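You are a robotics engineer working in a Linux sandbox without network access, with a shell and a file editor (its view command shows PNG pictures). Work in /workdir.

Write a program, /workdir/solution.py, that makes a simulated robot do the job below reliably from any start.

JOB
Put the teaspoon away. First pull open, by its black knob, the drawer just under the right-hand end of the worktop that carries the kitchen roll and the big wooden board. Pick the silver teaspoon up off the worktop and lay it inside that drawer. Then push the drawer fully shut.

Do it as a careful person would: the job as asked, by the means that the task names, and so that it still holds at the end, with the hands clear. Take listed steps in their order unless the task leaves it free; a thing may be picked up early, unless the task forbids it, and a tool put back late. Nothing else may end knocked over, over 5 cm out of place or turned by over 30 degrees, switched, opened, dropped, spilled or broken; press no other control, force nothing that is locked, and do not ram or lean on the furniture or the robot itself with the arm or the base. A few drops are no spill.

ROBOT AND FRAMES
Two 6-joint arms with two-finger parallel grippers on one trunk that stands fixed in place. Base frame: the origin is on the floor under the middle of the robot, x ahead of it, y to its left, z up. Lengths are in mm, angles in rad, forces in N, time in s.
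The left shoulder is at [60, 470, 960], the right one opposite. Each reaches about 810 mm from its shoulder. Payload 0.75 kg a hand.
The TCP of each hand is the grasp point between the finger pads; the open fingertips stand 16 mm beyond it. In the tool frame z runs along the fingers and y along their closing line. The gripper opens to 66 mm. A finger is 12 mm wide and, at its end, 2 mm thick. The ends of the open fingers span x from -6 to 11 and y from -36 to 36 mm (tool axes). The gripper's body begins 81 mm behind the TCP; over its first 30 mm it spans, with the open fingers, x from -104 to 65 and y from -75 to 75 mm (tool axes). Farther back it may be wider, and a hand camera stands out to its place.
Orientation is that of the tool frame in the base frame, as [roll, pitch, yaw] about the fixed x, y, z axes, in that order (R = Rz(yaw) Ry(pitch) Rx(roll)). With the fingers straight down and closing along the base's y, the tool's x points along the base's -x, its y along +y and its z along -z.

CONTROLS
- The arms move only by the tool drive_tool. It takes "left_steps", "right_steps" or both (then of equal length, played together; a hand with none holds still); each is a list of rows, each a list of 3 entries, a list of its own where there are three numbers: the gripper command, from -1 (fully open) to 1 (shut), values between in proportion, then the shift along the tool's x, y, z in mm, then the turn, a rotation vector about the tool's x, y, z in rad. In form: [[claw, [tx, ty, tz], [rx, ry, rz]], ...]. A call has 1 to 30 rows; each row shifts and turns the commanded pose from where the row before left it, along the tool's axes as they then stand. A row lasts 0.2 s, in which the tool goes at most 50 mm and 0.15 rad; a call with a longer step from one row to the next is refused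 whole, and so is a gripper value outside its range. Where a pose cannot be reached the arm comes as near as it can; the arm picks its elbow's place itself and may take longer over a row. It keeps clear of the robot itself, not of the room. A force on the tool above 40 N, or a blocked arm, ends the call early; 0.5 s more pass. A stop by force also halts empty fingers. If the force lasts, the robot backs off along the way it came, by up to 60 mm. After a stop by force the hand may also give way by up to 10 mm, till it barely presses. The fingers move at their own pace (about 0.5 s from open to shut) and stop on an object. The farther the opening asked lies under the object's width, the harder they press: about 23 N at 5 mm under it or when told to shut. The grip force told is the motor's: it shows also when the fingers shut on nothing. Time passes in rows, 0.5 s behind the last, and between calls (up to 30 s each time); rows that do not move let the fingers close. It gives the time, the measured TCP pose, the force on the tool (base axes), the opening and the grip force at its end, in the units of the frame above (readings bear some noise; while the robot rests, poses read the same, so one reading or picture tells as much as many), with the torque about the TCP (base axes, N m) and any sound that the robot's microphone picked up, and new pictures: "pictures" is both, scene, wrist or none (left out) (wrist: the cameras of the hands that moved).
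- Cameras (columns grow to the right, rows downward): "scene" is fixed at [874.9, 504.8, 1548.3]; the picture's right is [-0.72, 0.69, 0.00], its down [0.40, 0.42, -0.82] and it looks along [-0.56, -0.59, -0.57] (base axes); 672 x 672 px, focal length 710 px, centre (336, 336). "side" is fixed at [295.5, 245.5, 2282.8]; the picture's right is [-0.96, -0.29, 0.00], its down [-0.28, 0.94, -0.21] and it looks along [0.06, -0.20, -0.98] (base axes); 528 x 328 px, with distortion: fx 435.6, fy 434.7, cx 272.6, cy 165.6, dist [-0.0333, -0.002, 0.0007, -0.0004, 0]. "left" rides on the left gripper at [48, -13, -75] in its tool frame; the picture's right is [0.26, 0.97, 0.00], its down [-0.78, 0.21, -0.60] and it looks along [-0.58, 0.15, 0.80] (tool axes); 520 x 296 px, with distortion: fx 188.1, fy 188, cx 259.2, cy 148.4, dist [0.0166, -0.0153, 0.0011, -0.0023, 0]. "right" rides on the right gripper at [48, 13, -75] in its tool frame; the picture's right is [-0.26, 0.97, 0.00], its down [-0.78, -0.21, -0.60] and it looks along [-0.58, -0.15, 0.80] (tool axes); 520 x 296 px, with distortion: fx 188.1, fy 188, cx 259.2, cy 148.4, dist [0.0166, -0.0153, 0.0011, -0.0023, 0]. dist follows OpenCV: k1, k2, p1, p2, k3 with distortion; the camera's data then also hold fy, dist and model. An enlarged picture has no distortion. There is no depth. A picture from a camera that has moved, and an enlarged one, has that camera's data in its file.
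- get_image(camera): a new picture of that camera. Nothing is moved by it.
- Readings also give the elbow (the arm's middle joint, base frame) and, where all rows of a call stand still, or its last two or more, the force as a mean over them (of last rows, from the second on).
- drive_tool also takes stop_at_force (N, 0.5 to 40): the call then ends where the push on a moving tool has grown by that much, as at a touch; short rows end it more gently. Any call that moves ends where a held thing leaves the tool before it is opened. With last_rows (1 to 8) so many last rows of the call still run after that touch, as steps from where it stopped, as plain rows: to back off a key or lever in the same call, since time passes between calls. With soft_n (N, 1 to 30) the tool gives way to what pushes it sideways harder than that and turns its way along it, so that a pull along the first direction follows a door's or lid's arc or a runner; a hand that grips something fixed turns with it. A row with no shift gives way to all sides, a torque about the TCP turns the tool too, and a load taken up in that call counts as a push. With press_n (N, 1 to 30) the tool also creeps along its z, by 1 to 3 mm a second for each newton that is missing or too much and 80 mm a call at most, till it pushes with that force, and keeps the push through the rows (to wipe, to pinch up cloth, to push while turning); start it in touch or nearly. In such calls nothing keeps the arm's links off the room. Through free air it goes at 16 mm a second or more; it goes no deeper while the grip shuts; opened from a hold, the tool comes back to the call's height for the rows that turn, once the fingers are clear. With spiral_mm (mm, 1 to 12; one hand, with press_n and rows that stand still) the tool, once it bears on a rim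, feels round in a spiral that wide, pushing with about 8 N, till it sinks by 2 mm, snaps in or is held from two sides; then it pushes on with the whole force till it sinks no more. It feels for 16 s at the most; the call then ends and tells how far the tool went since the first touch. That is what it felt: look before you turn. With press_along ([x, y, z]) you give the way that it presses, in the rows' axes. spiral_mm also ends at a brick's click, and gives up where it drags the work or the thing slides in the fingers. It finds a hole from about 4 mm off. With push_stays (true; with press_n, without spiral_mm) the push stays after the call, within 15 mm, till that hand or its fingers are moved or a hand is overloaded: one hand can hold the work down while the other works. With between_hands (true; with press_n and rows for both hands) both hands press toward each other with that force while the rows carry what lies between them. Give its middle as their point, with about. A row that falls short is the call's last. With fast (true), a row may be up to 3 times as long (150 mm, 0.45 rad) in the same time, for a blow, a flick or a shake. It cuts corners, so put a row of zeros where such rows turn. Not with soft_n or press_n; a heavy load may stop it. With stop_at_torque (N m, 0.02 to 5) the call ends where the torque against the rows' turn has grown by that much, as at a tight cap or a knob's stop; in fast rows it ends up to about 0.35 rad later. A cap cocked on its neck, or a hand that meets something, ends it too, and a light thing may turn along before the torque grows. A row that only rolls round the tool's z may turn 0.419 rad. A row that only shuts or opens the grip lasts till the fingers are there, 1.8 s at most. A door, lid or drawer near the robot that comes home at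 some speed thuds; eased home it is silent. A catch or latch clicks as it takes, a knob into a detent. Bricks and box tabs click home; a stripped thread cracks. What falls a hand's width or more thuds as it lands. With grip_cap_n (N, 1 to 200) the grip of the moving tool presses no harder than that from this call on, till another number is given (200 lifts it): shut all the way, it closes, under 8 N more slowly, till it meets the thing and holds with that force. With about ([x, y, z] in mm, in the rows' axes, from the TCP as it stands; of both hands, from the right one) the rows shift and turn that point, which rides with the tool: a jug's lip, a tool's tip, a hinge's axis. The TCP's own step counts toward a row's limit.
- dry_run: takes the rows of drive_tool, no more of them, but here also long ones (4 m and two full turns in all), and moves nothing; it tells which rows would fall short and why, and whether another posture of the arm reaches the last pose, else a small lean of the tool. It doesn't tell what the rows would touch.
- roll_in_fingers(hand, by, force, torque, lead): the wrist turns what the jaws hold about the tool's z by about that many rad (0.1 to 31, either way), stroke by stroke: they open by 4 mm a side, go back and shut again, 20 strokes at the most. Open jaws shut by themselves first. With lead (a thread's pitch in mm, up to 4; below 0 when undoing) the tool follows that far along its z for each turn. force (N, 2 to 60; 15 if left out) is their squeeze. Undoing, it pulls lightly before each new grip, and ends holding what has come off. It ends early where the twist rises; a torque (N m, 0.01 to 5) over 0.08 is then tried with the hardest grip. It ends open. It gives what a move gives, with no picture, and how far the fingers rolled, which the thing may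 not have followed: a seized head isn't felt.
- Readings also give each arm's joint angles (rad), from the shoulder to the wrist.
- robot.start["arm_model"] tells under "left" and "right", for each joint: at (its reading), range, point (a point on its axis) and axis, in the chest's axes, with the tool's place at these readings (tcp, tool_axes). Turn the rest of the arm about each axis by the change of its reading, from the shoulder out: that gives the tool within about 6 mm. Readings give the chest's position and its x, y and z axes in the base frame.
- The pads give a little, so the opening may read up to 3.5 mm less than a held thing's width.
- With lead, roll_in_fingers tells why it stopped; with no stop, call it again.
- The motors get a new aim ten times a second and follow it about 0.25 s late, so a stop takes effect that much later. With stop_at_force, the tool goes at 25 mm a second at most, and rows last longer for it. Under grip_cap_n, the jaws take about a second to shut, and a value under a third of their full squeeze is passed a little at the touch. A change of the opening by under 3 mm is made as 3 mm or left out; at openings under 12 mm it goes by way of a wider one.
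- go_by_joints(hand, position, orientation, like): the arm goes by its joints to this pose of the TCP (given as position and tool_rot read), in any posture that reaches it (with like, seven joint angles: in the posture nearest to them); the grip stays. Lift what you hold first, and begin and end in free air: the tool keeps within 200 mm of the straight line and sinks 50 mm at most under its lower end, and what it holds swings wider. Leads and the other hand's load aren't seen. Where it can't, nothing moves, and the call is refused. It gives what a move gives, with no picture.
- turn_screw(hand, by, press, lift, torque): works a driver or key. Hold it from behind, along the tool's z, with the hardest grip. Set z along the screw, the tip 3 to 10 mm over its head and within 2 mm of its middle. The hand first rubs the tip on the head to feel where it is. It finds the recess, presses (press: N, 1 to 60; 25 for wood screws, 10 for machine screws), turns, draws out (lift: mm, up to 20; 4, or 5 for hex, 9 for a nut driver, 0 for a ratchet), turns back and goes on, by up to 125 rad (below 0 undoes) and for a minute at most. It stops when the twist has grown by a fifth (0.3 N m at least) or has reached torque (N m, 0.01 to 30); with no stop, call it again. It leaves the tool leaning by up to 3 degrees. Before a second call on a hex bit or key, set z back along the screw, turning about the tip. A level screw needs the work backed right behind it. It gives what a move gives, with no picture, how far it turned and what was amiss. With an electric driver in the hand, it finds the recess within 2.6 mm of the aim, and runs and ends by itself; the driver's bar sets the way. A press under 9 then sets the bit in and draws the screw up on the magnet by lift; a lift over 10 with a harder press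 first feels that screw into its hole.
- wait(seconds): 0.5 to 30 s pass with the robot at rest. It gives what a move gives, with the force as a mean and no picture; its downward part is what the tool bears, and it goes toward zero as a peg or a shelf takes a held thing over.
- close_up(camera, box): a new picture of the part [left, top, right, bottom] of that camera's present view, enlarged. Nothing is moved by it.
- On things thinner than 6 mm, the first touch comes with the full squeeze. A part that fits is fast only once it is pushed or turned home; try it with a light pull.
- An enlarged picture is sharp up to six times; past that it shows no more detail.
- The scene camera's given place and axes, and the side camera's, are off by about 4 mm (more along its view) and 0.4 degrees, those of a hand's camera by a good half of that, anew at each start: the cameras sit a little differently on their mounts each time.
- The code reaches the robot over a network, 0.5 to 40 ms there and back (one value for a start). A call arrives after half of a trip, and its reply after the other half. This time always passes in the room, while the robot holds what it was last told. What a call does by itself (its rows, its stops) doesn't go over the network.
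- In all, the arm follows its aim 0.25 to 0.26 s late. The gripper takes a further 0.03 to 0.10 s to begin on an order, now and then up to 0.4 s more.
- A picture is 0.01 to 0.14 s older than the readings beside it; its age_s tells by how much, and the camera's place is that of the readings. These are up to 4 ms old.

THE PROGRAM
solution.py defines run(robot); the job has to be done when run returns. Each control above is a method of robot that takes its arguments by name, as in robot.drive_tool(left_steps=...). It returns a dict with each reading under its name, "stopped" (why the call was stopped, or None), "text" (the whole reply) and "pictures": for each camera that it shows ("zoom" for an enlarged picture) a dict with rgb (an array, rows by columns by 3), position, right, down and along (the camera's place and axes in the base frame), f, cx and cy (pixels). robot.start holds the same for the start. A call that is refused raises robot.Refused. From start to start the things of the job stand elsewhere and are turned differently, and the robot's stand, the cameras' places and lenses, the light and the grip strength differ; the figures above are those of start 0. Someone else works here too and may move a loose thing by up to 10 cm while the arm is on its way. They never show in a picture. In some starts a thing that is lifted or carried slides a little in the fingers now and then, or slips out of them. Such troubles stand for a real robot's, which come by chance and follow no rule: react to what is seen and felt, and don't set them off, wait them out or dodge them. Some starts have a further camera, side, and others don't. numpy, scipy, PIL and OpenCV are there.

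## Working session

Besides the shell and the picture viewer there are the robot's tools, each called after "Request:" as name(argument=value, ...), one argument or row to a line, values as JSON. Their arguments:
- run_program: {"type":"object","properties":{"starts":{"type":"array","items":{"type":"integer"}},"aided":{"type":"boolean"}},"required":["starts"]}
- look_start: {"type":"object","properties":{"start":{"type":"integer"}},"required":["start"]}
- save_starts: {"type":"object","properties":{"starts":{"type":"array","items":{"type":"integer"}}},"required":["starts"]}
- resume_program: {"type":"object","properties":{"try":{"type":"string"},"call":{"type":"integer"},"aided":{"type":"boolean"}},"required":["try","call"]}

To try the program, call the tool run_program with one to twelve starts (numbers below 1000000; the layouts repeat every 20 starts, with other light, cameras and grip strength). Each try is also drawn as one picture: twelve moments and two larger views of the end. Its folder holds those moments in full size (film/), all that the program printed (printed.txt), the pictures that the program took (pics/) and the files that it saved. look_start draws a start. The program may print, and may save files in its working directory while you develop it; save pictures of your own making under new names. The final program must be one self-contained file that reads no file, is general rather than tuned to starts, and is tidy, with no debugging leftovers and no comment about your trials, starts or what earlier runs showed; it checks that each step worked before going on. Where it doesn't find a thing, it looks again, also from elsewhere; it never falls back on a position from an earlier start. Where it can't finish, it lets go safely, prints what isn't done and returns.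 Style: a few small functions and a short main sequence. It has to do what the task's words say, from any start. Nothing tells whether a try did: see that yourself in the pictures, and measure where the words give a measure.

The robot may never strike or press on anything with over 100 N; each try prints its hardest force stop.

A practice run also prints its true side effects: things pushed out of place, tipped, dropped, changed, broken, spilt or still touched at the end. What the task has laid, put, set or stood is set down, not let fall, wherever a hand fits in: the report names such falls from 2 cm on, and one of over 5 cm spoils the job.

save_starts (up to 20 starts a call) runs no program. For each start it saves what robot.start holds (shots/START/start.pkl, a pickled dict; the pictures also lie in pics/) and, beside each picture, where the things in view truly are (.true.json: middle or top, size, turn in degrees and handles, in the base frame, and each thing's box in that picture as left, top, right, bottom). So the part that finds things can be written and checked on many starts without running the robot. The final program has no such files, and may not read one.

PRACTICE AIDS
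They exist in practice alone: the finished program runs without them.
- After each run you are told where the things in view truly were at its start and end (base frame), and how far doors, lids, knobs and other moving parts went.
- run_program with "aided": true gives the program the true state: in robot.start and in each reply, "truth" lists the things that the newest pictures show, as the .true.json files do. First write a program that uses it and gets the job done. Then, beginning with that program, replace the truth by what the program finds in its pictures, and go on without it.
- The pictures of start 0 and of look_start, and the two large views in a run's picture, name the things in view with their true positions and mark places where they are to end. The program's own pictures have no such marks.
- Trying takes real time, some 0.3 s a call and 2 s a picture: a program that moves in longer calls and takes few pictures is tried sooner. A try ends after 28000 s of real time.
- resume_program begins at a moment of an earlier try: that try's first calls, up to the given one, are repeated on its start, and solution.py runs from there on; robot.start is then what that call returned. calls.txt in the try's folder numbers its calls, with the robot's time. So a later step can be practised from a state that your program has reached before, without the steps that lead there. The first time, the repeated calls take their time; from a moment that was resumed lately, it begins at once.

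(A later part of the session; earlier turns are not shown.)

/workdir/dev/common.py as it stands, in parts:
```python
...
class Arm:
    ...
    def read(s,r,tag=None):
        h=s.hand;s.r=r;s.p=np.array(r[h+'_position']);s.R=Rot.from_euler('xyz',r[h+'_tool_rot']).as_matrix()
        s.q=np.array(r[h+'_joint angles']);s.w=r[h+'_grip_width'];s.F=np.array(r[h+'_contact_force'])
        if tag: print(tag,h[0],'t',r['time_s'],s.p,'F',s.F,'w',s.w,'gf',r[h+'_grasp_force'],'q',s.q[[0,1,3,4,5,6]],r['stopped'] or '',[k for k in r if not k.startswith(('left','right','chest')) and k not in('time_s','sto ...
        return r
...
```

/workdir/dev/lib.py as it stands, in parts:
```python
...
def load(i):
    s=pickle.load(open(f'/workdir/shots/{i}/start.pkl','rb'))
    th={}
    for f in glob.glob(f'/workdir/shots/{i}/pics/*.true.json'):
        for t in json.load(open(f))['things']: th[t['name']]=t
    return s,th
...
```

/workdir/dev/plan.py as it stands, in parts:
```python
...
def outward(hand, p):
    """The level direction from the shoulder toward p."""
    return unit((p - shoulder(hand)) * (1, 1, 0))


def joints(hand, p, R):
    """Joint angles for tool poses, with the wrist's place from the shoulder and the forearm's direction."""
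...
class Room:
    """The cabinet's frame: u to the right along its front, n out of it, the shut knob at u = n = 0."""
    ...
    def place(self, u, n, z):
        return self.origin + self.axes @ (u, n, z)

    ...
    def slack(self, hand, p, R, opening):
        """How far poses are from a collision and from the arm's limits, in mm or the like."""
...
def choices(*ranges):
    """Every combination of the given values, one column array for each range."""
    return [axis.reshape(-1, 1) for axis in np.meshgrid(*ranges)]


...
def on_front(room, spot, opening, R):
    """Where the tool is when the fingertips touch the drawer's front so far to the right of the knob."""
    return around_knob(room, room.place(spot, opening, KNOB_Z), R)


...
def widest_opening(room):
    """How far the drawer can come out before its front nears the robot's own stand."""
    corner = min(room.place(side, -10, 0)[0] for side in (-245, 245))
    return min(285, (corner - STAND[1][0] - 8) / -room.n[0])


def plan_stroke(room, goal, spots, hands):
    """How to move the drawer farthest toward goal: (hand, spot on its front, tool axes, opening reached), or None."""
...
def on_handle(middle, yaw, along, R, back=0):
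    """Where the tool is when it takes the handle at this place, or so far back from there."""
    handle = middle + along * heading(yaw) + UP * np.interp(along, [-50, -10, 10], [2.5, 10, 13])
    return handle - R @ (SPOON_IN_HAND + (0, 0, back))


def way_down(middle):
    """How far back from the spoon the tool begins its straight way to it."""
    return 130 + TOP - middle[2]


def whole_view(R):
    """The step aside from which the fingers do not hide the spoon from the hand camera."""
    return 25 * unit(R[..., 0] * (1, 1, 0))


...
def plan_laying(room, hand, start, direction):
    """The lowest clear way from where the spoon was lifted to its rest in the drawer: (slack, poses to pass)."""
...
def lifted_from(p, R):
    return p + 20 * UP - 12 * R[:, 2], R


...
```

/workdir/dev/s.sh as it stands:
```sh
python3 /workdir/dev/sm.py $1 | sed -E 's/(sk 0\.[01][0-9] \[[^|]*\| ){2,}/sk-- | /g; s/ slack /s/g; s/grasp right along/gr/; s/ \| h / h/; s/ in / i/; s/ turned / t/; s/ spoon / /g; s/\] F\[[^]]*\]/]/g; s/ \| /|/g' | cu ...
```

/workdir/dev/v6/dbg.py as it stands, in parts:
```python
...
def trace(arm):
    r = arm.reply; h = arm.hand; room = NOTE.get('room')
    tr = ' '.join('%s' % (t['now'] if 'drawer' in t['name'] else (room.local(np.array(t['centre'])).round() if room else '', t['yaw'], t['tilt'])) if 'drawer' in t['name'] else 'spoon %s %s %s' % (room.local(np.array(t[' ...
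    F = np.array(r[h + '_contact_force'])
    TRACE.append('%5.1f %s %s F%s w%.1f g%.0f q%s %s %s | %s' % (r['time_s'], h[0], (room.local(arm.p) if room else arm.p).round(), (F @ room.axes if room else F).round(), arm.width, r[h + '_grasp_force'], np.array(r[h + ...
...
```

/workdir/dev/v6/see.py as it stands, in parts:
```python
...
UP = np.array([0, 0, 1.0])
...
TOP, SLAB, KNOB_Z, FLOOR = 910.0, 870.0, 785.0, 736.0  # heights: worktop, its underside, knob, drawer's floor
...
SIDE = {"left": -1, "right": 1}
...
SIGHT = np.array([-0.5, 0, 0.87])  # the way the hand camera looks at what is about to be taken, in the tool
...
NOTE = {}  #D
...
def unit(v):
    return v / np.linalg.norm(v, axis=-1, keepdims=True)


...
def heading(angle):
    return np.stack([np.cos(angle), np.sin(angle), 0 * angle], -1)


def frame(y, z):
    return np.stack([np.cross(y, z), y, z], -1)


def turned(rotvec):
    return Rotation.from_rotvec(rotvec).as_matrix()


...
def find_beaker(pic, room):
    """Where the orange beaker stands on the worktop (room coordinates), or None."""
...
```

Request:
run_program(
  starts=[355,356,357,358,359,360,361,362,363,365,366,367],
  aided=true,
)

```text
start 355: the program ran to its end; ended at 192 s after 98 calls; force stops 0; side effects: none; picture: runs/084_start355/film.png
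truly, at the start (base frame, mm): cutlery drawer middle [710.0, -307.0, 763.0], slid to 0.0 (shut 0.0, open 410.0); teaspoon middle [617.0, -185.0, 917.0], turned 139.0 degrees; magnetic planner middle [-76.0, -1023.0, 1070.0], turned 135.0 degrees
truly, at the end (base frame, mm): cutlery drawer middle [710.0, -307.0, 763.0], slid to -0.0 (shut 0.0, open 410.0); teaspoon middle [593.0, -317.0, 743.0], turned -138.0 degrees; toddler beaker middle [570.0, -420.0, 953.0], turned -135.0 degrees
truly, parts that move: cutlery drawer slides from 0 (shut) to 410 (open) mm: 0 at the start, 0 to 274.5 on the way, -0 at the end; cereal cupboard door turns from 0 (shut) to 100 (open) degrees: 0 at the start, 0 to 0 on the way, 0 at the end

start 356: the program ran to its end; ended at 167 s after 89 calls; force stops 3, the hardest at 76 N; side effects: none; picture: runs/084_start356/film.png
truly, at the start (base frame, mm): cutlery drawer middle [675.0, -271.0, 763.0], slid to 0.0 (shut 0.0, open 410.0); teaspoon middle [540.0, -194.0, 917.0], turned -80.0 degrees; toddler beaker middle [579.0, -480.0, 953.0], turned -135.0 degrees
truly, at the end (base frame, mm): cutlery drawer middle [675.0, -271.0, 763.0], slid to 0.0 (shut 0.0, open 410.0); teaspoon middle [554.0, -253.0, 743.0], turned -154.0 degrees; toddler beaker middle [579.0, -480.0, 953.0], turned -135.0 degrees
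truly, parts that move: cutlery drawer slides from 0 (shut) to 410 (open) mm: 0 at the start, 0 to 242.4 on the way, 0 at the end; cereal cupboard door turns from 0 (shut) to 100 (open) degrees: 0 at the start, 0 to 0 on the way, 0 at the end; utensil drawer slides from 0 (shut) to 410 (open) mm: 0 at the start, 0 to 0 on the way, 0 at the end

start 357: the program ran to its end; ended at 171 s after 101 calls; force stops 0; side effects: none; picture: runs/084_start357/film.png
truly, at the start (base frame, mm): cutlery drawer middle [710.0, -236.0, 763.0], slid to 0.0 (shut 0.0, open 410.0); teaspoon middle [672.0, -230.0, 917.0], turned -31.0 degrees; toddler beaker middle [603.0, -316.0, 953.0], turned -135.0 degrees
truly, at the end (base frame, mm): cutlery drawer middle [513.0, -40.0, 763.0], slid to 277.8 (shut 0.0, open 410.0); teaspoon middle [718.0, -290.0, 917.0], turned -32.0 degrees; far1 drawer top [564.0, -91.0, 736.0], turned -135.0 degrees; magnetic planner middle [-76.0, -952.0, 1070.0], turned 135.0 degrees
truly, parts that move: cutlery drawer slides from 0 (shut) to 410 (open) mm: 0 at the start, 0 to 277.8 on the way, 277.8 at the end; cereal cupboard door turns from 0 (shut) to 100 (open) degrees: 0 at the start, 0 to 0 on the way, 0 at the end
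Not done: laying the spoon in the drawer, shutting the drawer (the spoon is out of reach).

start 358: the program ran to its end; ended at 210 s after 105 calls; force stops 0; side effects: none; picture: runs/084_start358/film.png
truly, at the start (base frame, mm): cutlery drawer middle [710.0, -377.0, 763.0], slid to 0.0 (shut 0.0, open 410.0); teaspoon middle [598.0, -493.0, 917.0], turned 37.0 degrees
truly, at the end (base frame, mm): cutlery drawer middle [710.0, -377.0, 763.0], slid to 0.0 (shut 0.0, open 410.0); teaspoon middle [605.0, -381.0, 743.0], turned 70.0 degrees
truly, parts that move: cutlery drawer slides from 0 (shut) to 410 (open) mm: 0 at the start, 0 to 279.6 on the way, 0 at the end; cereal cupboard door turns from 0 (shut) to 100 (open) degrees: 0 at the start, 0 to 0 on the way, 0 at the end; utensil drawer slides from 0 (shut) to 410 (open) mm: 0 at the start, 0 to 0 on the way, 0 at the end

start 359: the program ran to its end; ended at 191 s after 99 calls; force stops 1, the hardest at 40 N; side effects: none; picture: runs/084_start359/film.png
truly, at the start (base frame, mm): cutlery drawer middle [710.0, -236.0, 763.0], slid to 0.0 (shut 0.0, open 410.0); teaspoon middle [598.0, -81.0, 917.0], turned 28.0 degrees
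truly, at the end (base frame, mm): cutlery drawer middle [710.0, -236.0, 763.0], slid to 0.0 (shut 0.0, open 410.0); teaspoon middle [620.0, -250.0, 743.0], turned 42.0 degrees
truly, parts that move: cutlery drawer slides from 0 (shut) to 410 (open) mm: 0 at the start, 0 to 273.4 on the way, 0 at the end; cereal cupboard door turns from 0 (shut) to 100 (open) degrees: 0 at the start, 0 to 0 on the way, 0 at the end; utensil drawer slides from 0 (shut) to 410 (open) mm: 0 at the start, 0 to 0 on the way, 0 at the end

start 360: the program ran to its end; ended at 206 s after 110 calls; force stops 3, the hardest at 55 N; side effects: none; picture: runs/084_start360/film.png
truly, at the start (base frame, mm): cutlery drawer middle [745.0, -271.0, 763.0], slid to 0.0 (shut 0.0, open 410.0); teaspoon middle [598.0, -169.0, 917.0], turned 12.0 degrees; magnetic planner middle [-40.0, -988.0, 1070.0], turned 135.0 degrees
truly, at the end (base frame, mm): cutlery drawer middle [745.0, -271.0, 763.0], slid to -0.0 (shut 0.0, open 410.0); teaspoon middle [626.0, -279.0, 743.0], turned 55.0 degrees; toddler beaker middle [525.0, -355.0, 953.0], turned -135.0 degrees
truly, parts that move: cutlery drawer slides from 0 (shut) to 410 (open) mm: 0 at the start, 0 to 278.9 on the way, -0 at the end; cereal cupboard door turns from 0 (shut) to 100 (open) degrees: 0 at the start, 0 to 0 on the way, 0 at the end

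start 361: the program ran to its end; ended at 206 s after 112 calls; force stops 4, the hardest at 57 N; side effects: none; picture: runs/084_start361/film.png
truly, at the start (base frame, mm): cutlery drawer middle [745.0, -272.0, 763.0], slid to 0.0 (shut 0.0, open 410.0); teaspoon middle [634.0, -160.0, 917.0], turned -109.0 degrees; magnetic planner middle [-40.0, -988.0, 1070.0], turned 135.0 degrees
truly, at the end (base frame, mm): cutlery drawer middle [745.0, -272.0, 763.0], slid to 0.0 (shut 0.0, open 410.0); teaspoon middle [652.0, -278.0, 743.0], turned -136.0 degrees; toddler beaker middle [524.0, -354.0, 953.0], turned -135.0 degrees; magnetic planner middle [-40.0, -988.0, 1070.0], turned 135.0 degrees
truly, parts that move: cutlery drawer slides from 0 (shut) to 410 (open) mm: 0 at the start, 0 to 277.7 on the way, 0 at the end; cereal cupboard door turns from 0 (shut) to 100 (open) degrees: 0 at the start, 0 to 0 on the way, 0 at the end

start 362: the program ran to its end; ended at 140 s after 72 calls; force stops 0; side effects: none; picture: runs/084_start362/film.png
truly, at the start (base frame, mm): cutlery drawer middle [781.0, -519.0, 763.0], slid to 0.0 (shut 0.0, open 410.0); teaspoon middle [671.0, -483.0, 917.0], turned 118.0 degrees; toddler beaker middle [588.0, -684.0, 953.0], turned -135.0 degrees
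truly, at the end (base frame, mm): cutlery drawer middle [781.0, -519.0, 763.0], slid to 0.0 (shut 0.0, open 410.0); teaspoon middle [674.0, -537.0, 743.0], turned 74.0 degrees; toddler beaker middle [588.0, -684.0, 953.0], turned -135.0 degrees
truly, parts that move: cutlery drawer slides from 0 (shut) to 410 (open) mm: 0 at the start, 0 to 292 on the way, 0 at the end; cereal cupboard door turns from 0 (shut) to 100 (open) degrees: 0 at the start, 0 to 0 on the way, 0 at the end; utensil drawer slides from 0 (shut) to 410 (open) mm: 0 at the start, 0 to 0 on the way, 0 at the end

start 363: the program ran to its end; ended at 139 s after 73 calls; force stops 2, the hardest at 45 N; side effects: none; picture: runs/084_start363/film.png
truly, at the start (base frame, mm): cutlery drawer middle [710.0, -165.0, 763.0], slid to 0.0 (shut 0.0, open 410.0); teaspoon middle [628.0, -199.0, 917.0], turned -14.0 degrees; magnetic planner middle [-76.0, -882.0, 1070.0], turned 135.0 degrees
truly, at the end (base frame, mm): cutlery drawer middle [710.0, -165.0, 763.0], slid to 0.0 (shut 0.0, open 410.0); teaspoon middle [626.0, -163.0, 743.0], turned 49.0 degrees; magnetic planner middle [-76.0, -882.0, 1070.0], turned 135.0 degrees
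truly, parts that move: cutlery drawer slides from 0 (shut) to 410 (open) mm: 0 at the start, 0 to 283.9 on the way, 0 at the end; cereal cupboard door turns from 0 (shut) to 100 (open) degrees: 0 at the start, 0 to 0 on the way, 0 at the end; utensil drawer slides from 0 (shut) to 410 (open) mm: 0 at the start, 0 to 0 on the way, 0 at the end

start 365: the program ran to its end; ended at 193 s after 106 calls; force stops 0; side effects: none; picture: runs/084_start365/film.png
truly, at the start (base frame, mm): cutlery drawer middle [710.0, -236.0, 763.0], slid to 0.0 (shut 0.0, open 410.0); teaspoon middle [612.0, -203.0, 917.0], turned -77.0 degrees; magnetic planner middle [-75.0, -952.0, 1070.0], turned 135.0 degrees
truly, at the end (base frame, mm): cutlery drawer middle [710.0, -236.0, 763.0], slid to 0.0 (shut 0.0, open 410.0); teaspoon middle [614.0, -226.0, 743.0], turned 44.0 degrees; far1 drawer top [761.0, -287.0, 736.0], turned -135.0 degrees; magnetic planner middle [-75.0, -952.0, 1070.0], turned 135.0 degrees; toddler beaker middle [508.0, -339.0, 953.0], turned -135.0 degrees
truly, parts that move: cutlery drawer slides from 0 (shut) to 410 (open) mm: 0 at the start, 0 to 277.4 on the way, 0 at the end; cereal cupboard door turns from 0 (shut) to 100 (open) degrees: 0 at the start, 0 to 0 on the way, 0 at the end; utensil drawer slides from 0 (shut) to 410 (open) mm: 0 at the start, 0 to 0 on the way, 0 at the end

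start 366: the program ran to its end; ended at 245 s after 126 calls; force stops 2, the hardest at 56 N; side effects: none; picture: runs/084_start366/film.png
truly, at the start (base frame, mm): cutlery drawer middle [710.0, -236.0, 763.0], slid to 0.0 (shut 0.0, open 410.0); teaspoon middle [607.0, -92.0, 917.0], turned 160.0 degrees; toddler beaker middle [581.0, -338.0, 953.0], turned -135.0 degrees
truly, at the end (base frame, mm): cutlery drawer middle [710.0, -236.0, 763.0], slid to 0.0 (shut 0.0, open 410.0); teaspoon middle [644.0, -194.0, 743.0], turned -141.0 degrees; magnetic planner middle [-75.0, -952.0, 1070.0], turned 135.0 degrees
truly, parts that move: cutlery drawer slides from 0 (shut) to 410 (open) mm: 0 at the start, 0 to 278.9 on the way, 0 at the end; cereal cupboard door turns from 0 (shut) to 100 (open) degrees: 0 at the start, 0 to 0 on the way, 0 at the end

start 367: the program ran to its end; ended at 179 s after 98 calls; force stops 0; side effects: none; picture: runs/084_start367/film.png
truly, at the start (base frame, mm): cutlery drawer middle [781.0, -378.0, 763.0], slid to 0.0 (shut 0.0, open 410.0); teaspoon middle [679.0, -245.0, 917.0], turned 170.0 degrees; magnetic planner middle [-5.0, -1094.0, 1070.0], turned 135.0 degrees
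truly, at the end (base frame, mm): cutlery drawer middle [781.0, -378.0, 763.0], slid to 0.0 (shut 0.0, open 410.0); teaspoon middle [667.0, -389.0, 743.0], turned -136.0 degrees; toddler beaker middle [556.0, -457.0, 953.0], turned -135.0 degrees
truly, parts that move: cutlery drawer slides from 0 (shut) to 410 (open) mm: 0 at the start, 0 to 260.6 on the way, 0 at the end; cereal cupboard door turns from 0 (shut) to 100 (open) degrees: 0 at the start, 0 to 0 on the way, 0 at the end
```

```bash
cd /workdir/dev && ./s.sh 084 2000 | grep -E "start35[67]"; grep -a -B8 -A5 "76 N" ../runs/084_start356/trace.txt | cut -c1-220
```

```text
084_start356 camera scene [110 -0.8 110 -0.8]|sk 0.46 [3.6 -1.9/0.0|right 0 0->140s18 [-27 21]|hk 30 41 38 38 40|w27.3 [4.3 -2.9 8.2]|lean -0.20 27.8/26.2|pull 136.1/134.2|!F 40 N|sk 0.65 [0.3 133.6/134.4|left 0 134->252s26 [33 12]|hk 49 37 44|w26.2 [-0.3 -0.4 6.9]|pull 245.9/242.1|sk 0.53 [1.3 241.6/242.3|scene 0.66 [39 -63] 280.0|gr 0s27,26 [9 15 0 -7 -5] view -0.81|hs 0.74 [-1 -13 0] 2.0 |hs 0.71 [0.5 -1 0 ] 0.0 |down [1.7 5.1 7 ] w32.1 [ 45 -70 917.] -80.0 0|lay u 80 turn 0s26 h0+12 i0 t2s62 rot 1.0|touch [-1.2 -2.4 11.5] w0.0 [ 77 117 762.] -145.0 83|drawer 0.80 [70 127] 208.0|drawer 0.69 [75 121] 204.0|left -130 242->0s18 [3 18]|!F 76 N|home 15 True/-0.0|!F 51 N|home pressed/-0.0|sk 0.46 [0 0/0.0 
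084_start357 camera scene [110 -0.8 110 -0.8]|sk 0.49 [1.4 0.6/0.0|right 0 0->127s20 [-39 18]|hk 43 32 37|w26.4 [1.1 0.6 5.9]|lean -0.19 27.9/27.5|pull 124.2/123.8|sk 0.50 [-1 124/123.9|left 0 124->285s22 [33 12]|hk 44 33 41 42|w26.7 [-1.4 2.5 10.5]|pull 278.2/277.5|sk 0.57 [-0.9 277.8/277.8|scene 0.60 [22 -181] 328.0|gr -25s15,21 [42 -45 0 -7 41] view -0.97|hs 0.26 [-22 -22 0] 8.0 |drawer 0.00 0 0|drawer 0.00 0 0|scene 0.54 [31 -252] 328.0|side 0.70 [35 -249] 324.0|right 0.40 [45 -255] 324.0|scene 0.54 [31 -252] 328.0|side 0.69 [35 -249] 324.0|right 0.41 [45 -253] 324.0|scene 0.54 [31 -252] 328.0 
## drawer spoon 0.69 [ 75. 121.] 204.0
## stroke left -130 242->0 slack 18 [ 3. 18.]
136.8 l [-246.  622. 1106.] F[ 2.  2. -3.] w54.1 g0 q[-0.16 -0.51  1.89  0.    1.77  0.  ]   | 242.4 spoon [ 77. 120. 743.] -154.0 13
139.3 l [-132.  361. 1171.] F[ -6. -10.   5.] w54.1 g0 q[ 0.49 -0.53  2.14  0.81  0.46  2.44]   | 242.4 spoon [ 77. 120. 743.] -154.0 13
142.9 l [-135.  323.  829.] F[ 1.  6. 10.] w0.0 g25 q[0.53 0.54 2.51 2.83 1.18 0.2 ]   | 242.4 spoon [ 77. 120. 743.] -154.0 13
143.7 l [-136.  325.  821.] F[ 3.  5. 11.] w0.0 g25 q[0.52 0.56 2.51 2.81 1.19 0.19]   | 242.4 spoon [ 77. 120. 743.] -154.0 13
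145.4 l [-131.  273.  787.] F[0. 8. 9.] w0.0 g26 q[0.59 0.73 2.29 2.89 1.15 0.19]   | 242.4 spoon [ 77. 120. 743.] -154.0 13
149.9 l [-132.   37.  782.] F[ 2. 24. 10.] w0.0 g26 q[0.68 1.09 1.22 2.79 0.45 0.44]   | 35.6 spoon [ 77. -87. 743.] -154.0 13
156.4 l [-133.    1.  778.] F[-1. 23.  8.] w0.0 g0 q[0.67 1.22 0.93 2.53 0.31 0.68] click STOP stopped in row 28 (left hand): the force on the tool passed its limit at 76 N (the readings are from after the | -0.0 spoon [
## home 15 True
157.4 l [-133.    1.  778.] F[-1. 11.  4.] w0.0 g0 q[0.67 1.22 0.93 2.5  0.31 0.7 ]  STOP stopped in row 3 (left hand): the force on the tool passed its limit at 51 N (the readings are from after the  | -0.0 spoon [  77.
## home pressed
159.1 l [-138.   80.  798.] F[ -2. -17. -11.] w0.0 g0 q[0.64 0.94 1.48 2.7  0.53 0.46]   | 0.0 spoon [  77. -122.  743.] -154.0 13
162.8 l [-138.  123. 1173.] F[ 1. -2. -8.] w0.0 g0 q[0.63 0.25 1.32 0.63 0.4  2.62]   | 0.0 spoon [  77. -122.  743.] -154.0 13
```

View /workdir/runs/084_start357/film.png

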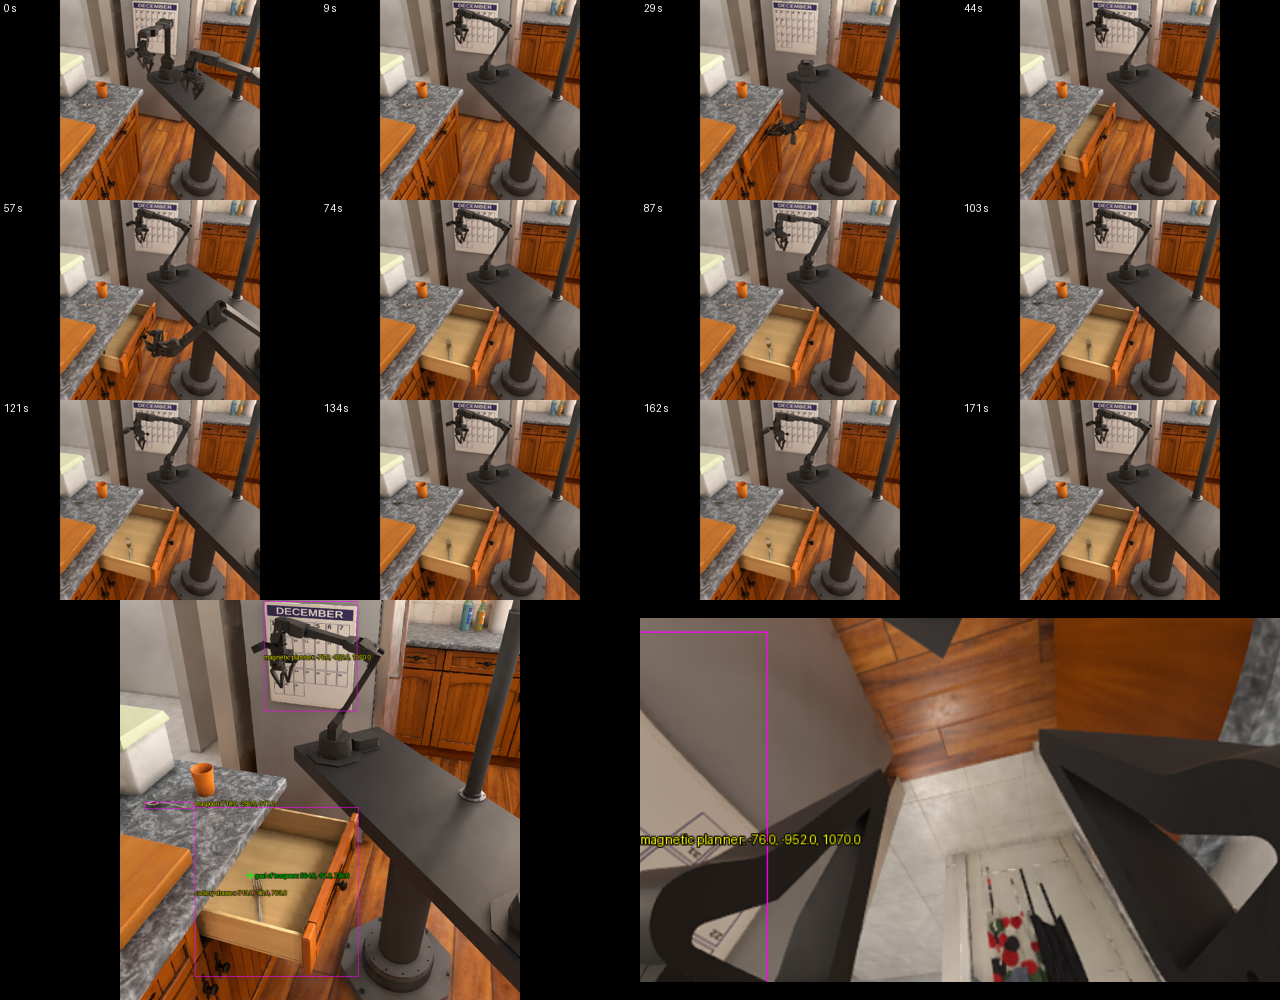

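```bash
cd /workdir/dev && cat t42.py; for r in 084_start363 083_start343; do echo == $r; grep -a -B3 -A2 "passed its limit" ../runs/$r/trace.txt | cut -c1-200; done
```

```text
from lib import *
import lib,os,sys,time
from plan import *
import see,plan
rng=np.random.default_rng(int(sys.argv[1]))
rooms={}
for i in range(20):
    if i==4: continue
    s,th=load(i);k,n,u=lib.frame(th)
    r=Room(k,n);r.opening=widest_opening(r)-9
    r.beaker=find_beaker(s['pictures']['side'],r)
    sp=th['teaspoon'];m=np.array(sp['centre'],float);m[2]=TOP
    rooms[i]=(r,m,np.radians(sp['yaw']))
cases=[(13,rooms[13][0].place(-51,-188,TOP),np.radians(264))] if sys.argv[1]=='0' else []
for rep in range(int(sys.argv[2])):
    for i,(r,m,yaw) in rooms.items():
        while True:
            q=m+rng.uniform(40,100)*heading(rng.uniform(0,7));y=yaw+rng.normal(0,0.1)
            ends=r.local(np.array([q+70*heading(y),q-70*heading(y)]))
            if (ends[:,0]>-135).all() and (ends[:,1]<8).all() and ends[:,1].min()>-350 and (r.beaker is None or np.linalg.norm(np.linspace(*ends,9)[:,:2]-r.beaker,axis=1).min()>40): break
        cases.append((i,q,y))
for i,q,y in cases:
    r=rooms[i][0];see.NOTE['all']=[];t=time.time()
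    p=plan_grasp(r,q,y,[])
    print(i,r.local(q)[:2].round(),round(np.degrees(y)),'d%.0f'%np.linalg.norm(q-shoulder('right')),'OK' if p else 'NONE',' '.join('%s%+d m%d s%d o%d;'%(h[0],*v) for h,*v in see.NOTE['all']),'%.1fs'%(time.time()-t),flush=True)
== 084_start363
116.1 l [-161.  359.  819.] F[7. 3. 8.] w0.0 g23 q[-0.19  0.6   2.36  1.8   1.21  1.01]   | 283.9 spoon [ 56. 136. 743.] 49.0 5
117.9 l [-133.  315.  787.] F[ 5.  6. 10.] w0.0 g24 q[0.   0.72 2.3  2.02 1.21 0.92]   | 283.9 spoon [ 56. 136. 743.] 49.0 5
123.2 l [-134.   39.  783.] F[ 8. 24. 10.] w0.0 g24 q[0.39 1.08 1.23 1.96 0.73 1.61]   | 36.3 spoon [  58. -108.  743.] 49.0 13
129.4 l [-137.    2.  782.] F[0. 2. 2.] w0.0 g0 q[0.41 1.2  0.96 1.81 0.67 1.82] click STOP stopped in row 29 (left hand): the force on the tool passed its limit at 40 N (the readings are from after t
## home 15 True
130.4 l [-139.    2.  780.] F[ -6. -11.  -5.] w0.4 g2 q[0.4  1.21 0.94 1.78 0.68 1.84]  STOP stopped in row 3 (left hand): the force on the tool passed its limit at 45 N (the readings are from after t
## home pressed
132.2 l [-165.   76.  800.] F[ -8. -19. -13.] w0.0 g0 q[0.3  0.98 1.36 1.87 0.79 1.63]   | 0.0 spoon [  58. -152.  743.] 49.0 18
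== 083_start343
113.3 l [-150.  365.  824.] F[ 9.  4. 10.] w0.0 g26 q[-0.14  0.53  2.42  1.93  1.13  0.73]   | 285.9 spoon [ 53. 135. 743.] 46.0 18
115.0 l [-133.  321.  788.] F[ 5.  7. 10.] w0.0 g26 q[0.03 0.68 2.32 2.12 1.13 0.66]   | 285.9 spoon [ 53. 135. 743.] 46.0 18
120.4 l [-136.   37.  782.] F[ 6. 23. 12.] w0.0 g26 q[0.41 1.09 1.19 1.98 0.6  1.38]   | 24.1 spoon [  52. -127.  743.] 46.0 18
125.2 l [-135.   13.  776.] F[-1.  1.  0.] w0.3 g1 q[0.42 1.17 1.01 1.84 0.55 1.54] click STOP stopped in row 21 (left hand): the force on the tool passed its limit at 40 N (the readings are from afte
## home 15 True
126.6 l [-135.   12.  776.] F[-1.  5.  2.] w0.6 g2 q[0.42 1.18 0.99 1.79 0.56 1.59]  STOP stopped in row 3 (left hand): the force on the tool passed its limit at 46 N (the readings are from after the 
## home pressed
128.3 l [-154.   86.  800.] F[ -8. -17. -13.] w0.0 g0 q[0.33 0.94 1.41 1.92 0.67 1.35]   | 0.0 spoon [  52. -151.  743.] 46.0 18
```

```bash
cd /workdir && python3 - <<'E'
import glob,re
rows=[]
for f in sorted(glob.glob('runs/0[6-8]*_start*/trace.txt')):
    L=open(f).read().split('\n');phase='survey'
    for i,l in enumerate(L):
        if l.startswith('## stroke'): phase=l[3:]
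        elif l.startswith('## grasp'): phase='grasp'
        elif l.startswith('## lay'): phase='lay'
        m=re.search(r'passed its limit at (\d+) N',l)
        if m:
            nxt=next((x for x in L[i:] if x.startswith('##')),'')
            q=re.search(r'q\[([^\]]*)\]',l).group(1).split()
            rows.append((int(m.group(1)),f.split('/')[1],phase,nxt[:14],q[1],q[4]))
print(len(rows))
for r in sorted(rows,reverse=True)[:14]: print(r)
print('non-pull:')
for r in sorted(rows,reverse=True):
    if not re.match(r'## (tug|pull|lean|follow)',r[3]): print(r)
E
```

```text
100
(76, '084_start356', 'stroke left -130 242->0 slack 18 [ 3. 18.]', '## home 15 Tru', '1.22', '0.31')
(57, '084_start361', 'stroke right 0 0->190 slack 20 [-39.  18.]', '## tug 0 18.6', '1.02', '0.84')
(57, '082_start339', 'stroke right 0 0->127 slack 20 [-39.  18.]', '## tug 1 5.5', '1.12', '1.01')
(57, '082_start339', 'stroke right 0 0->127 slack 20 [-39.  18.]', '## tug 1 11.6', '1.07', '0.95')
(56, '084_start366', 'stroke right 0 0->127 slack 20 [-39.  18.]', '## tug 1 70.4', '1.', '0.88')
(56, '084_start361', 'stroke right 0 0->190 slack 20 [-39.  18.]', '## tug 1 27.8', '1.1', '0.99')
(55, '084_start360', 'stroke right 0 0->190 slack 20 [-39.  18.]', '## tug 1 35.1', '1.1', '0.97')
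(54, '083_start346', 'stroke right 0 0->127 slack 20 [-39.  18.]', '## tug 0 1.1', '1.', '0.85')
(53, '082_start332', 'stroke right 0 0->144 slack 18 [-27.  21.]', '## tug 0 5.6', '0.95', '1.')
(52, '083_start346', 'stroke right 0 0->127 slack 20 [-39.  18.]', '## tug 1 1.1', '1.09', '1.03')
(52, '082_start339', 'stroke right 0 0->127 slack 20 [-39.  18.]', '## tug 1 7.1', '1.09', '0.98')
(52, '073_start53', 'stroke right 0->127 slack 20 [-39.  18.]', '## tug 0 4.2', '1.06', '0.89')
(52, '069_start201', 'stroke right 0->190 slack 20 [-39.  18.]', '## tug 12 21.8', '1.01', '0.81')
(52, '068_start201', 'stroke right -0->190 slack 20 [-39.  18.]', '## hand knob 0', '1.04', '0.88')
non-pull:
(76, '084_start356', 'stroke left -130 242->0 slack 18 [ 3. 18.]', '## home 15 Tru', '1.22', '0.31')
(52, '068_start201', 'stroke right -0->190 slack 20 [-39.  18.]', '## hand knob 0', '1.04', '0.88')
(51, '084_start356', 'stroke left -130 242->0 slack 18 [ 3. 18.]', '## home presse', '1.22', '0.31')
(46, '083_start350', 'stroke right 0 0->158 slack 19 [-39.  18.]', '## hand knob 0', '0.96', '0.96')
(46, '083_start343', 'stroke left -130 287->0 slack 23 [12. 21.]', '## home presse', '1.18', '0.56')
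(45, '084_start363', 'stroke left -130 281->0 slack 20 [18. 18.]', '## home presse', '1.21', '0.68')
(40, '084_start363', 'stroke left -130 281->0 slack 20 [18. 18.]', '## home 15 Tru', '1.2', '0.67')
(40, '084_start361', 'stroke right 0 0->190 slack 20 [-39.  18.]', '## hand knob 0', '1.11', '0.9')
(40, '084_start359', 'grasp', '## lay u 80 tu', '0.92', '1.24')
(40, '084_start356', 'stroke right 0 0->140 slack 18 [-27.  21.]', '## scene knob ', '1.05', '1.42')
(40, '083_start343', 'stroke left -130 287->0 slack 23 [12. 21.]', '## home 15 Tru', '1.17', '0.55')
(40, '082_start337', 'stroke right 0 0->127 slack 20 [-39.  18.]', '## scene knob ', '1.19', '1.16')
(40, '082_start336', 'stroke right 0 0->142 slack 18 [-27.  21.]', '## scene knob ', '1.03', '1.41')
(40, '081_start307', 'stroke right 0 0->285 slack 20 [-30.  18.]', '## scene knob ', '1.04', '1.42')
(40, '075_start223', 'stroke left 274->0 slack 21 [18. 21.]', '## home 15 Tru', '1.2', '0.65')
(40, '073_start53', 'lay', '## drawer spoo', '0.68', '0.68')
(40, '068_start203', 'stroke left 284->0 slack 25 [15. 21.]', '## home 15 Tru', '1.18', '0.6')
(40, '067_start46', 'lay', '## touch [  2.', '0.76', '0.27')
```

```bash
cd /workdir/dev && cat > t48.py <<'E'
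from lib import *
import lib,os,sys
from plan import *
import see,plan
from multiprocessing import Pool
GOAL=float(sys.argv[1])
def job(a):
    i,rep=a
    rng=np.random.default_rng(i*100+rep)
    s,th=load(i);k,n,u=lib.frame(th)
    r=Room(k+np.r_[rng.normal(0,7,2),0],turned(rng.normal(0,0.012)*UP)@n);out=[]
    r.opening=widest_opening(r)-rng.uniform(0,12)
    for _ in range(6):
        p=plan_stroke(r,GOAL,[-130,130],SIDE)
        if not p: out.append('NONE');break
        q=joints(p[0],on_front(r,p[1],max(p[3],0),p[2]),p[2])[0]
        out.append(see.NOTE['stroke'].replace('slack ','s').replace('ight','').replace('eft','').replace('. ',' ').replace('.]',']').replace('  ',' ')+' q%.2f b%.2f'%(q[1],q[4]))
        r.opening=p[3]+rng.uniform(0,10)
        if p[3]==GOAL: break
    return i,*out
with Pool(2) as P:
    for o in P.map(job,[(i,rep) for i,n in eval(sys.argv[2]) for rep in range(n)]): print(*o,sep=' | ')
E
export OMP_NUM_THREADS=1; python3 t48.py 0 "((3,3),(5,6),(12,8))"; echo; python3 t48.py -12 "((3,3),(5,6),(12,8))"
```

```text
3 | l -130 282->0 s25 [18 21] q1.16 b0.64
3 | l -130 274->0 s22 [15 24] q1.17 b0.57
3 | l -130 278->0 s23 [15 21] q1.16 b0.61
5 | l -130 280->62 s32 [21 15] q1.14 b0.74 | r 130 67->0 s21 [-24 21] q0.85 b1.16
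5 | l -130 278->0 s21 [ 3 24] q1.16 b0.24
5 | l -130 279->62 s23 [24 15] q1.14 b0.79 | r 130 67->0 s21 [-24 21] q0.86 b1.17
5 | l -130 279->62 s28 [21 15] q1.15 b0.73 | r 130 71->0 s20 [-24 21] q0.84 b1.16
5 | l -130 276->61 s24 [24 15] q1.12 b0.77 | r 130 70->0 s20 [-21 21] q0.86 b1.18
5 | l -130 273->61 s27 [21 15] q1.15 b0.72 | r 130 68->0 s21 [-24 21] q0.85 b1.15
12 | l -130 256->57 s23 [24 12] q1.16 b0.77 | r 130 60->0 s19 [-3 18] q0.93 b1.43
12 | l -130 258->57 s24 [24 12] q1.16 b0.77 | r 130 63->0 s20 [-3 18] q0.93 b1.42
12 | l -130 255->57 s28 [24 12] q1.15 b0.76 | r 130 65->0 s18 [ 0 33] q0.79 b1.25
12 | l -130 228->51 s31 [24 12] q1.14 b0.77 | r 130 56->0 s13 [-3 36] q0.74 b1.19
12 | l -130 252->56 s20 [27 9] q1.17 b0.86 | r 130 65->0 s16 [ 0 33] q0.81 b1.26
12 | l -130 253->56 s32 [24 12] q1.14 b0.78 | r 130 64->0 s15 [-3 33] q0.79 b1.23
12 | l -130 234->52 s32 [24 12] q1.14 b0.78 | r 130 52->0 s17 [-3 33] q0.78 b1.23
12 | l -130 248->0 s21 [ 6 18] q1.17 b0.36

3 | l -130 282->-12 s20 [12 21] q1.12 b0.54
3 | l -130 274->-12 s22 [ 6 21] q1.12 b0.46
3 | l -130 278->-12 s22 [ 9 21] q1.12 b0.52
5 | l -130 280->53 s21 [21 15] q1.17 b0.72 | r 130 58->-12 s22 [-15 18] q0.94 b1.30
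5 | l -130 278->53 s22 [24 15] q1.14 b0.78 | r 130 61->-12 s21 [-12 18] q0.96 b1.36
5 | l -130 279->53 s28 [21 15] q1.15 b0.73 | r 130 58->-12 s22 [-15 18] q0.95 b1.32
5 | l -130 279->53 s24 [18 15] q1.16 b0.67 | r 130 62->-12 s22 [-15 18] q0.93 b1.31
5 | l -130 276->52 s35 [21 15] q1.13 b0.72 | r 130 61->-12 s21 [-15 18] q0.93 b1.29
5 | l -130 273->51 s23 [18 15] q1.16 b0.66 | r 130 59->-12 s22 [-15 18] q0.94 b1.29
12 | l -130 256->48 s25 [21 15] q1.15 b0.67 | r 130 51->-12 s22 [-9 21] q0.86 b1.32
12 | l -130 258->48 s24 [21 15] q1.15 b0.66 | r 130 53->-12 s20 [-12 21] q0.84 b1.28
12 | l -130 255->47 s23 [21 15] q1.14 b0.66 | r 130 56->-12 s19 [-3 18] q0.92 b1.41
12 | l -130 228->41 s21 [24 12] q1.17 b0.75 | r 130 47->-12 s15 [-3 18] q0.91 b1.43
12 | l -130 252->47 s26 [24 12] q1.15 b0.76 | r 130 56->-12 s18 [-3 18] q0.93 b1.42
12 | l -130 253->47 s21 [24 12] q1.17 b0.76 | r 130 55->-12 s19 [-3 18] q0.93 b1.44
12 | l -130 234->43 s22 [24 12] q1.16 b0.76 | r 130 43->-12 s21 [-3 18] q0.93 b1.44
12 | l -130 248->46 s31 [24 12] q1.14 b0.78 | r 130 46->-12 s20 [-3 18] q0.94 b1.44
```

```bash
cd /workdir/dev && export OMP_NUM_THREADS=1; python3 t48.py -12 "((0,2),(2,3),(7,3),(9,3),(14,2),(18,4))"; (python3 t42.py 11 3 > o0.txt & python3 t42.py 12 3 > o1.txt; wait); cat o0.txt o1.txt | grep -c OK; grep -h NONE o0.txt o1.txt
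```

```text
0 | l -130 285->87 s26 [18 18] q1.15 b0.61 | r 130 95->-12 s22 [-15 18] q0.92 b1.24
0 | l -130 274->83 s22 [18 18] q1.16 b0.61 | r 130 86->-12 s22 [-15 18] q0.93 b1.24
2 | r -130 283->-12 s22 [-33 15] q1.12 b0.74
2 | r -130 278->-12 s20 [-36 15] q1.14 b0.69
2 | r -130 277->-12 s22 [-33 15] q1.15 b0.72
7 | l -130 280->182 s30 [18 15] q1.14 b0.61 | r 130 191->-12 s21 [-9 21] q0.84 b1.13
7 | r 130 273->-12 s5 [-6 33] q0.75 b0.97
7 | l -130 275->179 s30 [18 15] q1.14 b0.59 | r 130 185->-12 s22 [-3 18] q0.88 b1.23
9 | l -130 283->86 s23 [12 21] q1.16 b0.51 | r 130 94->-12 s23 [-18 15] q1.02 b1.24
9 | l -130 275->84 s20 [15 24] q1.17 b0.54 | r 130 89->-12 s22 [-18 15] q1.02 b1.26
9 | l -130 278->85 s23 [12 21] q1.16 b0.52 | r 130 86->-12 s23 [-21 15] q1.01 b1.21
14 | l -130 273->51 s22 [12 18] q1.17 b0.45 | r 130 53->-12 s22 [-15 18] q0.86 b1.26
14 | l -130 275->52 s20 [ 0 18] q1.17 b0.32 | r 130 57->-12 s22 [-15 18] q0.85 b1.26
18 | l -130 279->117 s24 [-3 15] q1.16 b0.43 | r -130 120->-12 s20 [-36 15] q1.14 b0.89
18 | l -130 284->119 s19 [ 9 12] q1.17 b0.52 | r -130 121->-12 s17 [-36 15] q1.15 b0.89
18 | l -130 278->117 s21 [-3 15] q1.17 b0.42 | r -130 118->-12 s18 [-36 15] q1.15 b0.88
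18 | l -130 282->151 s20 [24 12] q1.17 b0.74 | r 130 153->43 s22 [-21 36] q0.58 b0.90 | r 130 49->-12 s22 [-15 18] q0.78 b1.21
113
3 [ 115. -207.] -9 d609 NONE  2.0s
```

```bash
cd /workdir/dev && grep -n "def plan_grasp" -A32 plan.py | grep "#D"; cat > t49.py <<'E'
from lib import *
import lib,os,sys,time
from plan import *
import see,plan
def room_of(i):
    s,th=load(i);k,n,u=lib.frame(th)
    r=Room(k,n);r.opening=widest_opening(r)-9
    r.beaker=find_beaker(s['pictures']['side'],r)
    return r
def search(room,middle,yaw,alongs,leans,asides,skews):
    along, lean, aside, skew = choices(alongs, np.radians(leans), np.radians(asides), np.radians(skews))
    hand='right'
    for flip in (-1,1):
        x, y, _ = outward(hand, middle)
        z = np.sin(lean) * heading(np.arctan2(y, x) + aside[:, 0]) - np.cos(lean) * UP
        direction = heading(yaw + skew[:, 0])
        R = frame(flip * unit(np.cross(z, direction)), z)
        p = on_handle(middle, yaw, along, R)
        way = [p - back * z for back in np.arange(0, way_down(middle), 43)] + [p - 45 * z + whole_view(R)]
        sl=np.array([room.slack(hand, place, R, room.opening) for place in way]);slack=sl.min(0)
        for at in np.argsort(-slack)[:2]:
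            on,_=plan_laying(room, hand, lifted_from(p[at], R[at]), direction[at] @ R[at])
            print('  flip',flip,'slack',sl[:,at].round(),'along',along[at,0],np.degrees([lean[at,0],aside[at,0],skew[at,0]]).round(),'tilt %.0f'%np.degrees(np.arcsin(R[at,2,1])),'onward %.0f'%on,'view %.2f'%(R[at,2]@SIGHT))
for i,u,n,y in ((17,33,-250,326),(3,115,-207,-9)):
    r=room_of(i);print(i,r.beaker)
    m=r.place(u,n,TOP)
    search(r,m,np.radians(y),[-25.,-12,0,10],range(0,49,3),range(-45,46,15),range(-20,21,10));print()
    search(r,m,np.radians(y),[-50.,-38,-25,-12,0,10],range(0,49,3),range(-75,76,15),range(-30,31,10))
E
python3 t49.py
```

```text
273-            NOTE.setdefault('all', []).append((hand, flip, round(merit[at]), round(slack[at]), round(onward)))  #D
275-                if merit[at] + min(onward, 12) > best_of(plans)[0]: NOTE['grasp'] = '%s along %.0f slack %.0f,%.0f lean,aside,skew,tilt,pitch %s' % (hand, along[at, 0], slack[at], onward, np.degrees([lean[at, 0], aside[at, 0], skew[at, 0], np.arcsin(R[at, 2, 1]), np.arcsin(z[at] @ direction[at])]).round())  #D
17 [ 139.44 -201.34]
  flip -1 slack [ 1. -2. 24. 28. -2.] along 10.0 [ 33. -30.  20.] tilt 0 onward -2 view -0.46
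  flip -1 slack [-1. -3. 17. 19. -1.] along 0.0 [ 27. -15.  20.] tilt 8 onward 9 view -0.56
  flip 1 slack [ 0.  4. 18. 44.  5.] along 10.0 [ 36.  30. -10.] tilt -36 onward 1 view -0.70
  flip 1 slack [-1. -1. 30. 50.  2.] along 10.0 [ 36. -30.  20.] tilt -0 onward 4 view -1.00

  flip -1 slack [ 8. 18. 48. 57. 34.] along -38.0 [ 42. -45. -30.] tilt 27 onward 5 view -0.40
  flip -1 slack [ 8. 22. 52. 70. 40.] along -38.0 [ 45. -45. -30.] tilt 30 onward 18 view -0.36
  flip 1 slack [ 3. 22. 50. 50.  2.] along -50.0 [ 39. -45. -30.] tilt -25 onward 12 view -0.91
  flip 1 slack [ 3. 23. 54. 76.  2.] along -50.0 [ 45. -45. -20.] tilt -23 onward 19 view -0.91
3 [ 180.23 -207.86]
  flip -1 slack [ 1. 30. 63. 92. 36.] along -25.0 [ 48. -45. -20.] tilt 7 onward 11 view -0.22
  flip -1 slack [-1. 30. 63. 92. 35.] along -25.0 [ 48. -45.  20.] tilt -32 onward 25 view -0.32
  flip 1 slack [-0. 29. 64. 93. 26.] along -25.0 [ 48. -45.  20.] tilt 32 onward 12 view -0.84
  flip 1 slack [ -2.  26.  64. 104.  21.] along -25.0 [ 45. -45.  20.] tilt 29 onward 16 view -0.87

  flip -1 slack [20. 46. 83. 77. 59.] along -50.0 [ 36. -60. -30.] tilt 1 onward 28 view -0.41
  flip -1 slack [18. 50. 85. 85. 53.] along -50.0 [ 39. -60. -30.] tilt 1 onward 26 view -0.36
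  flip 1 slack [14. 47. 85. 85. 25.] along -50.0 [ 39. -60. -30.] tilt -1 onward 27 view -0.99
  flip 1 slack [13. 43. 81. 77. 22.] along -50.0 [ 36. -60. -30.] tilt -1 onward 25 view -1.00
```

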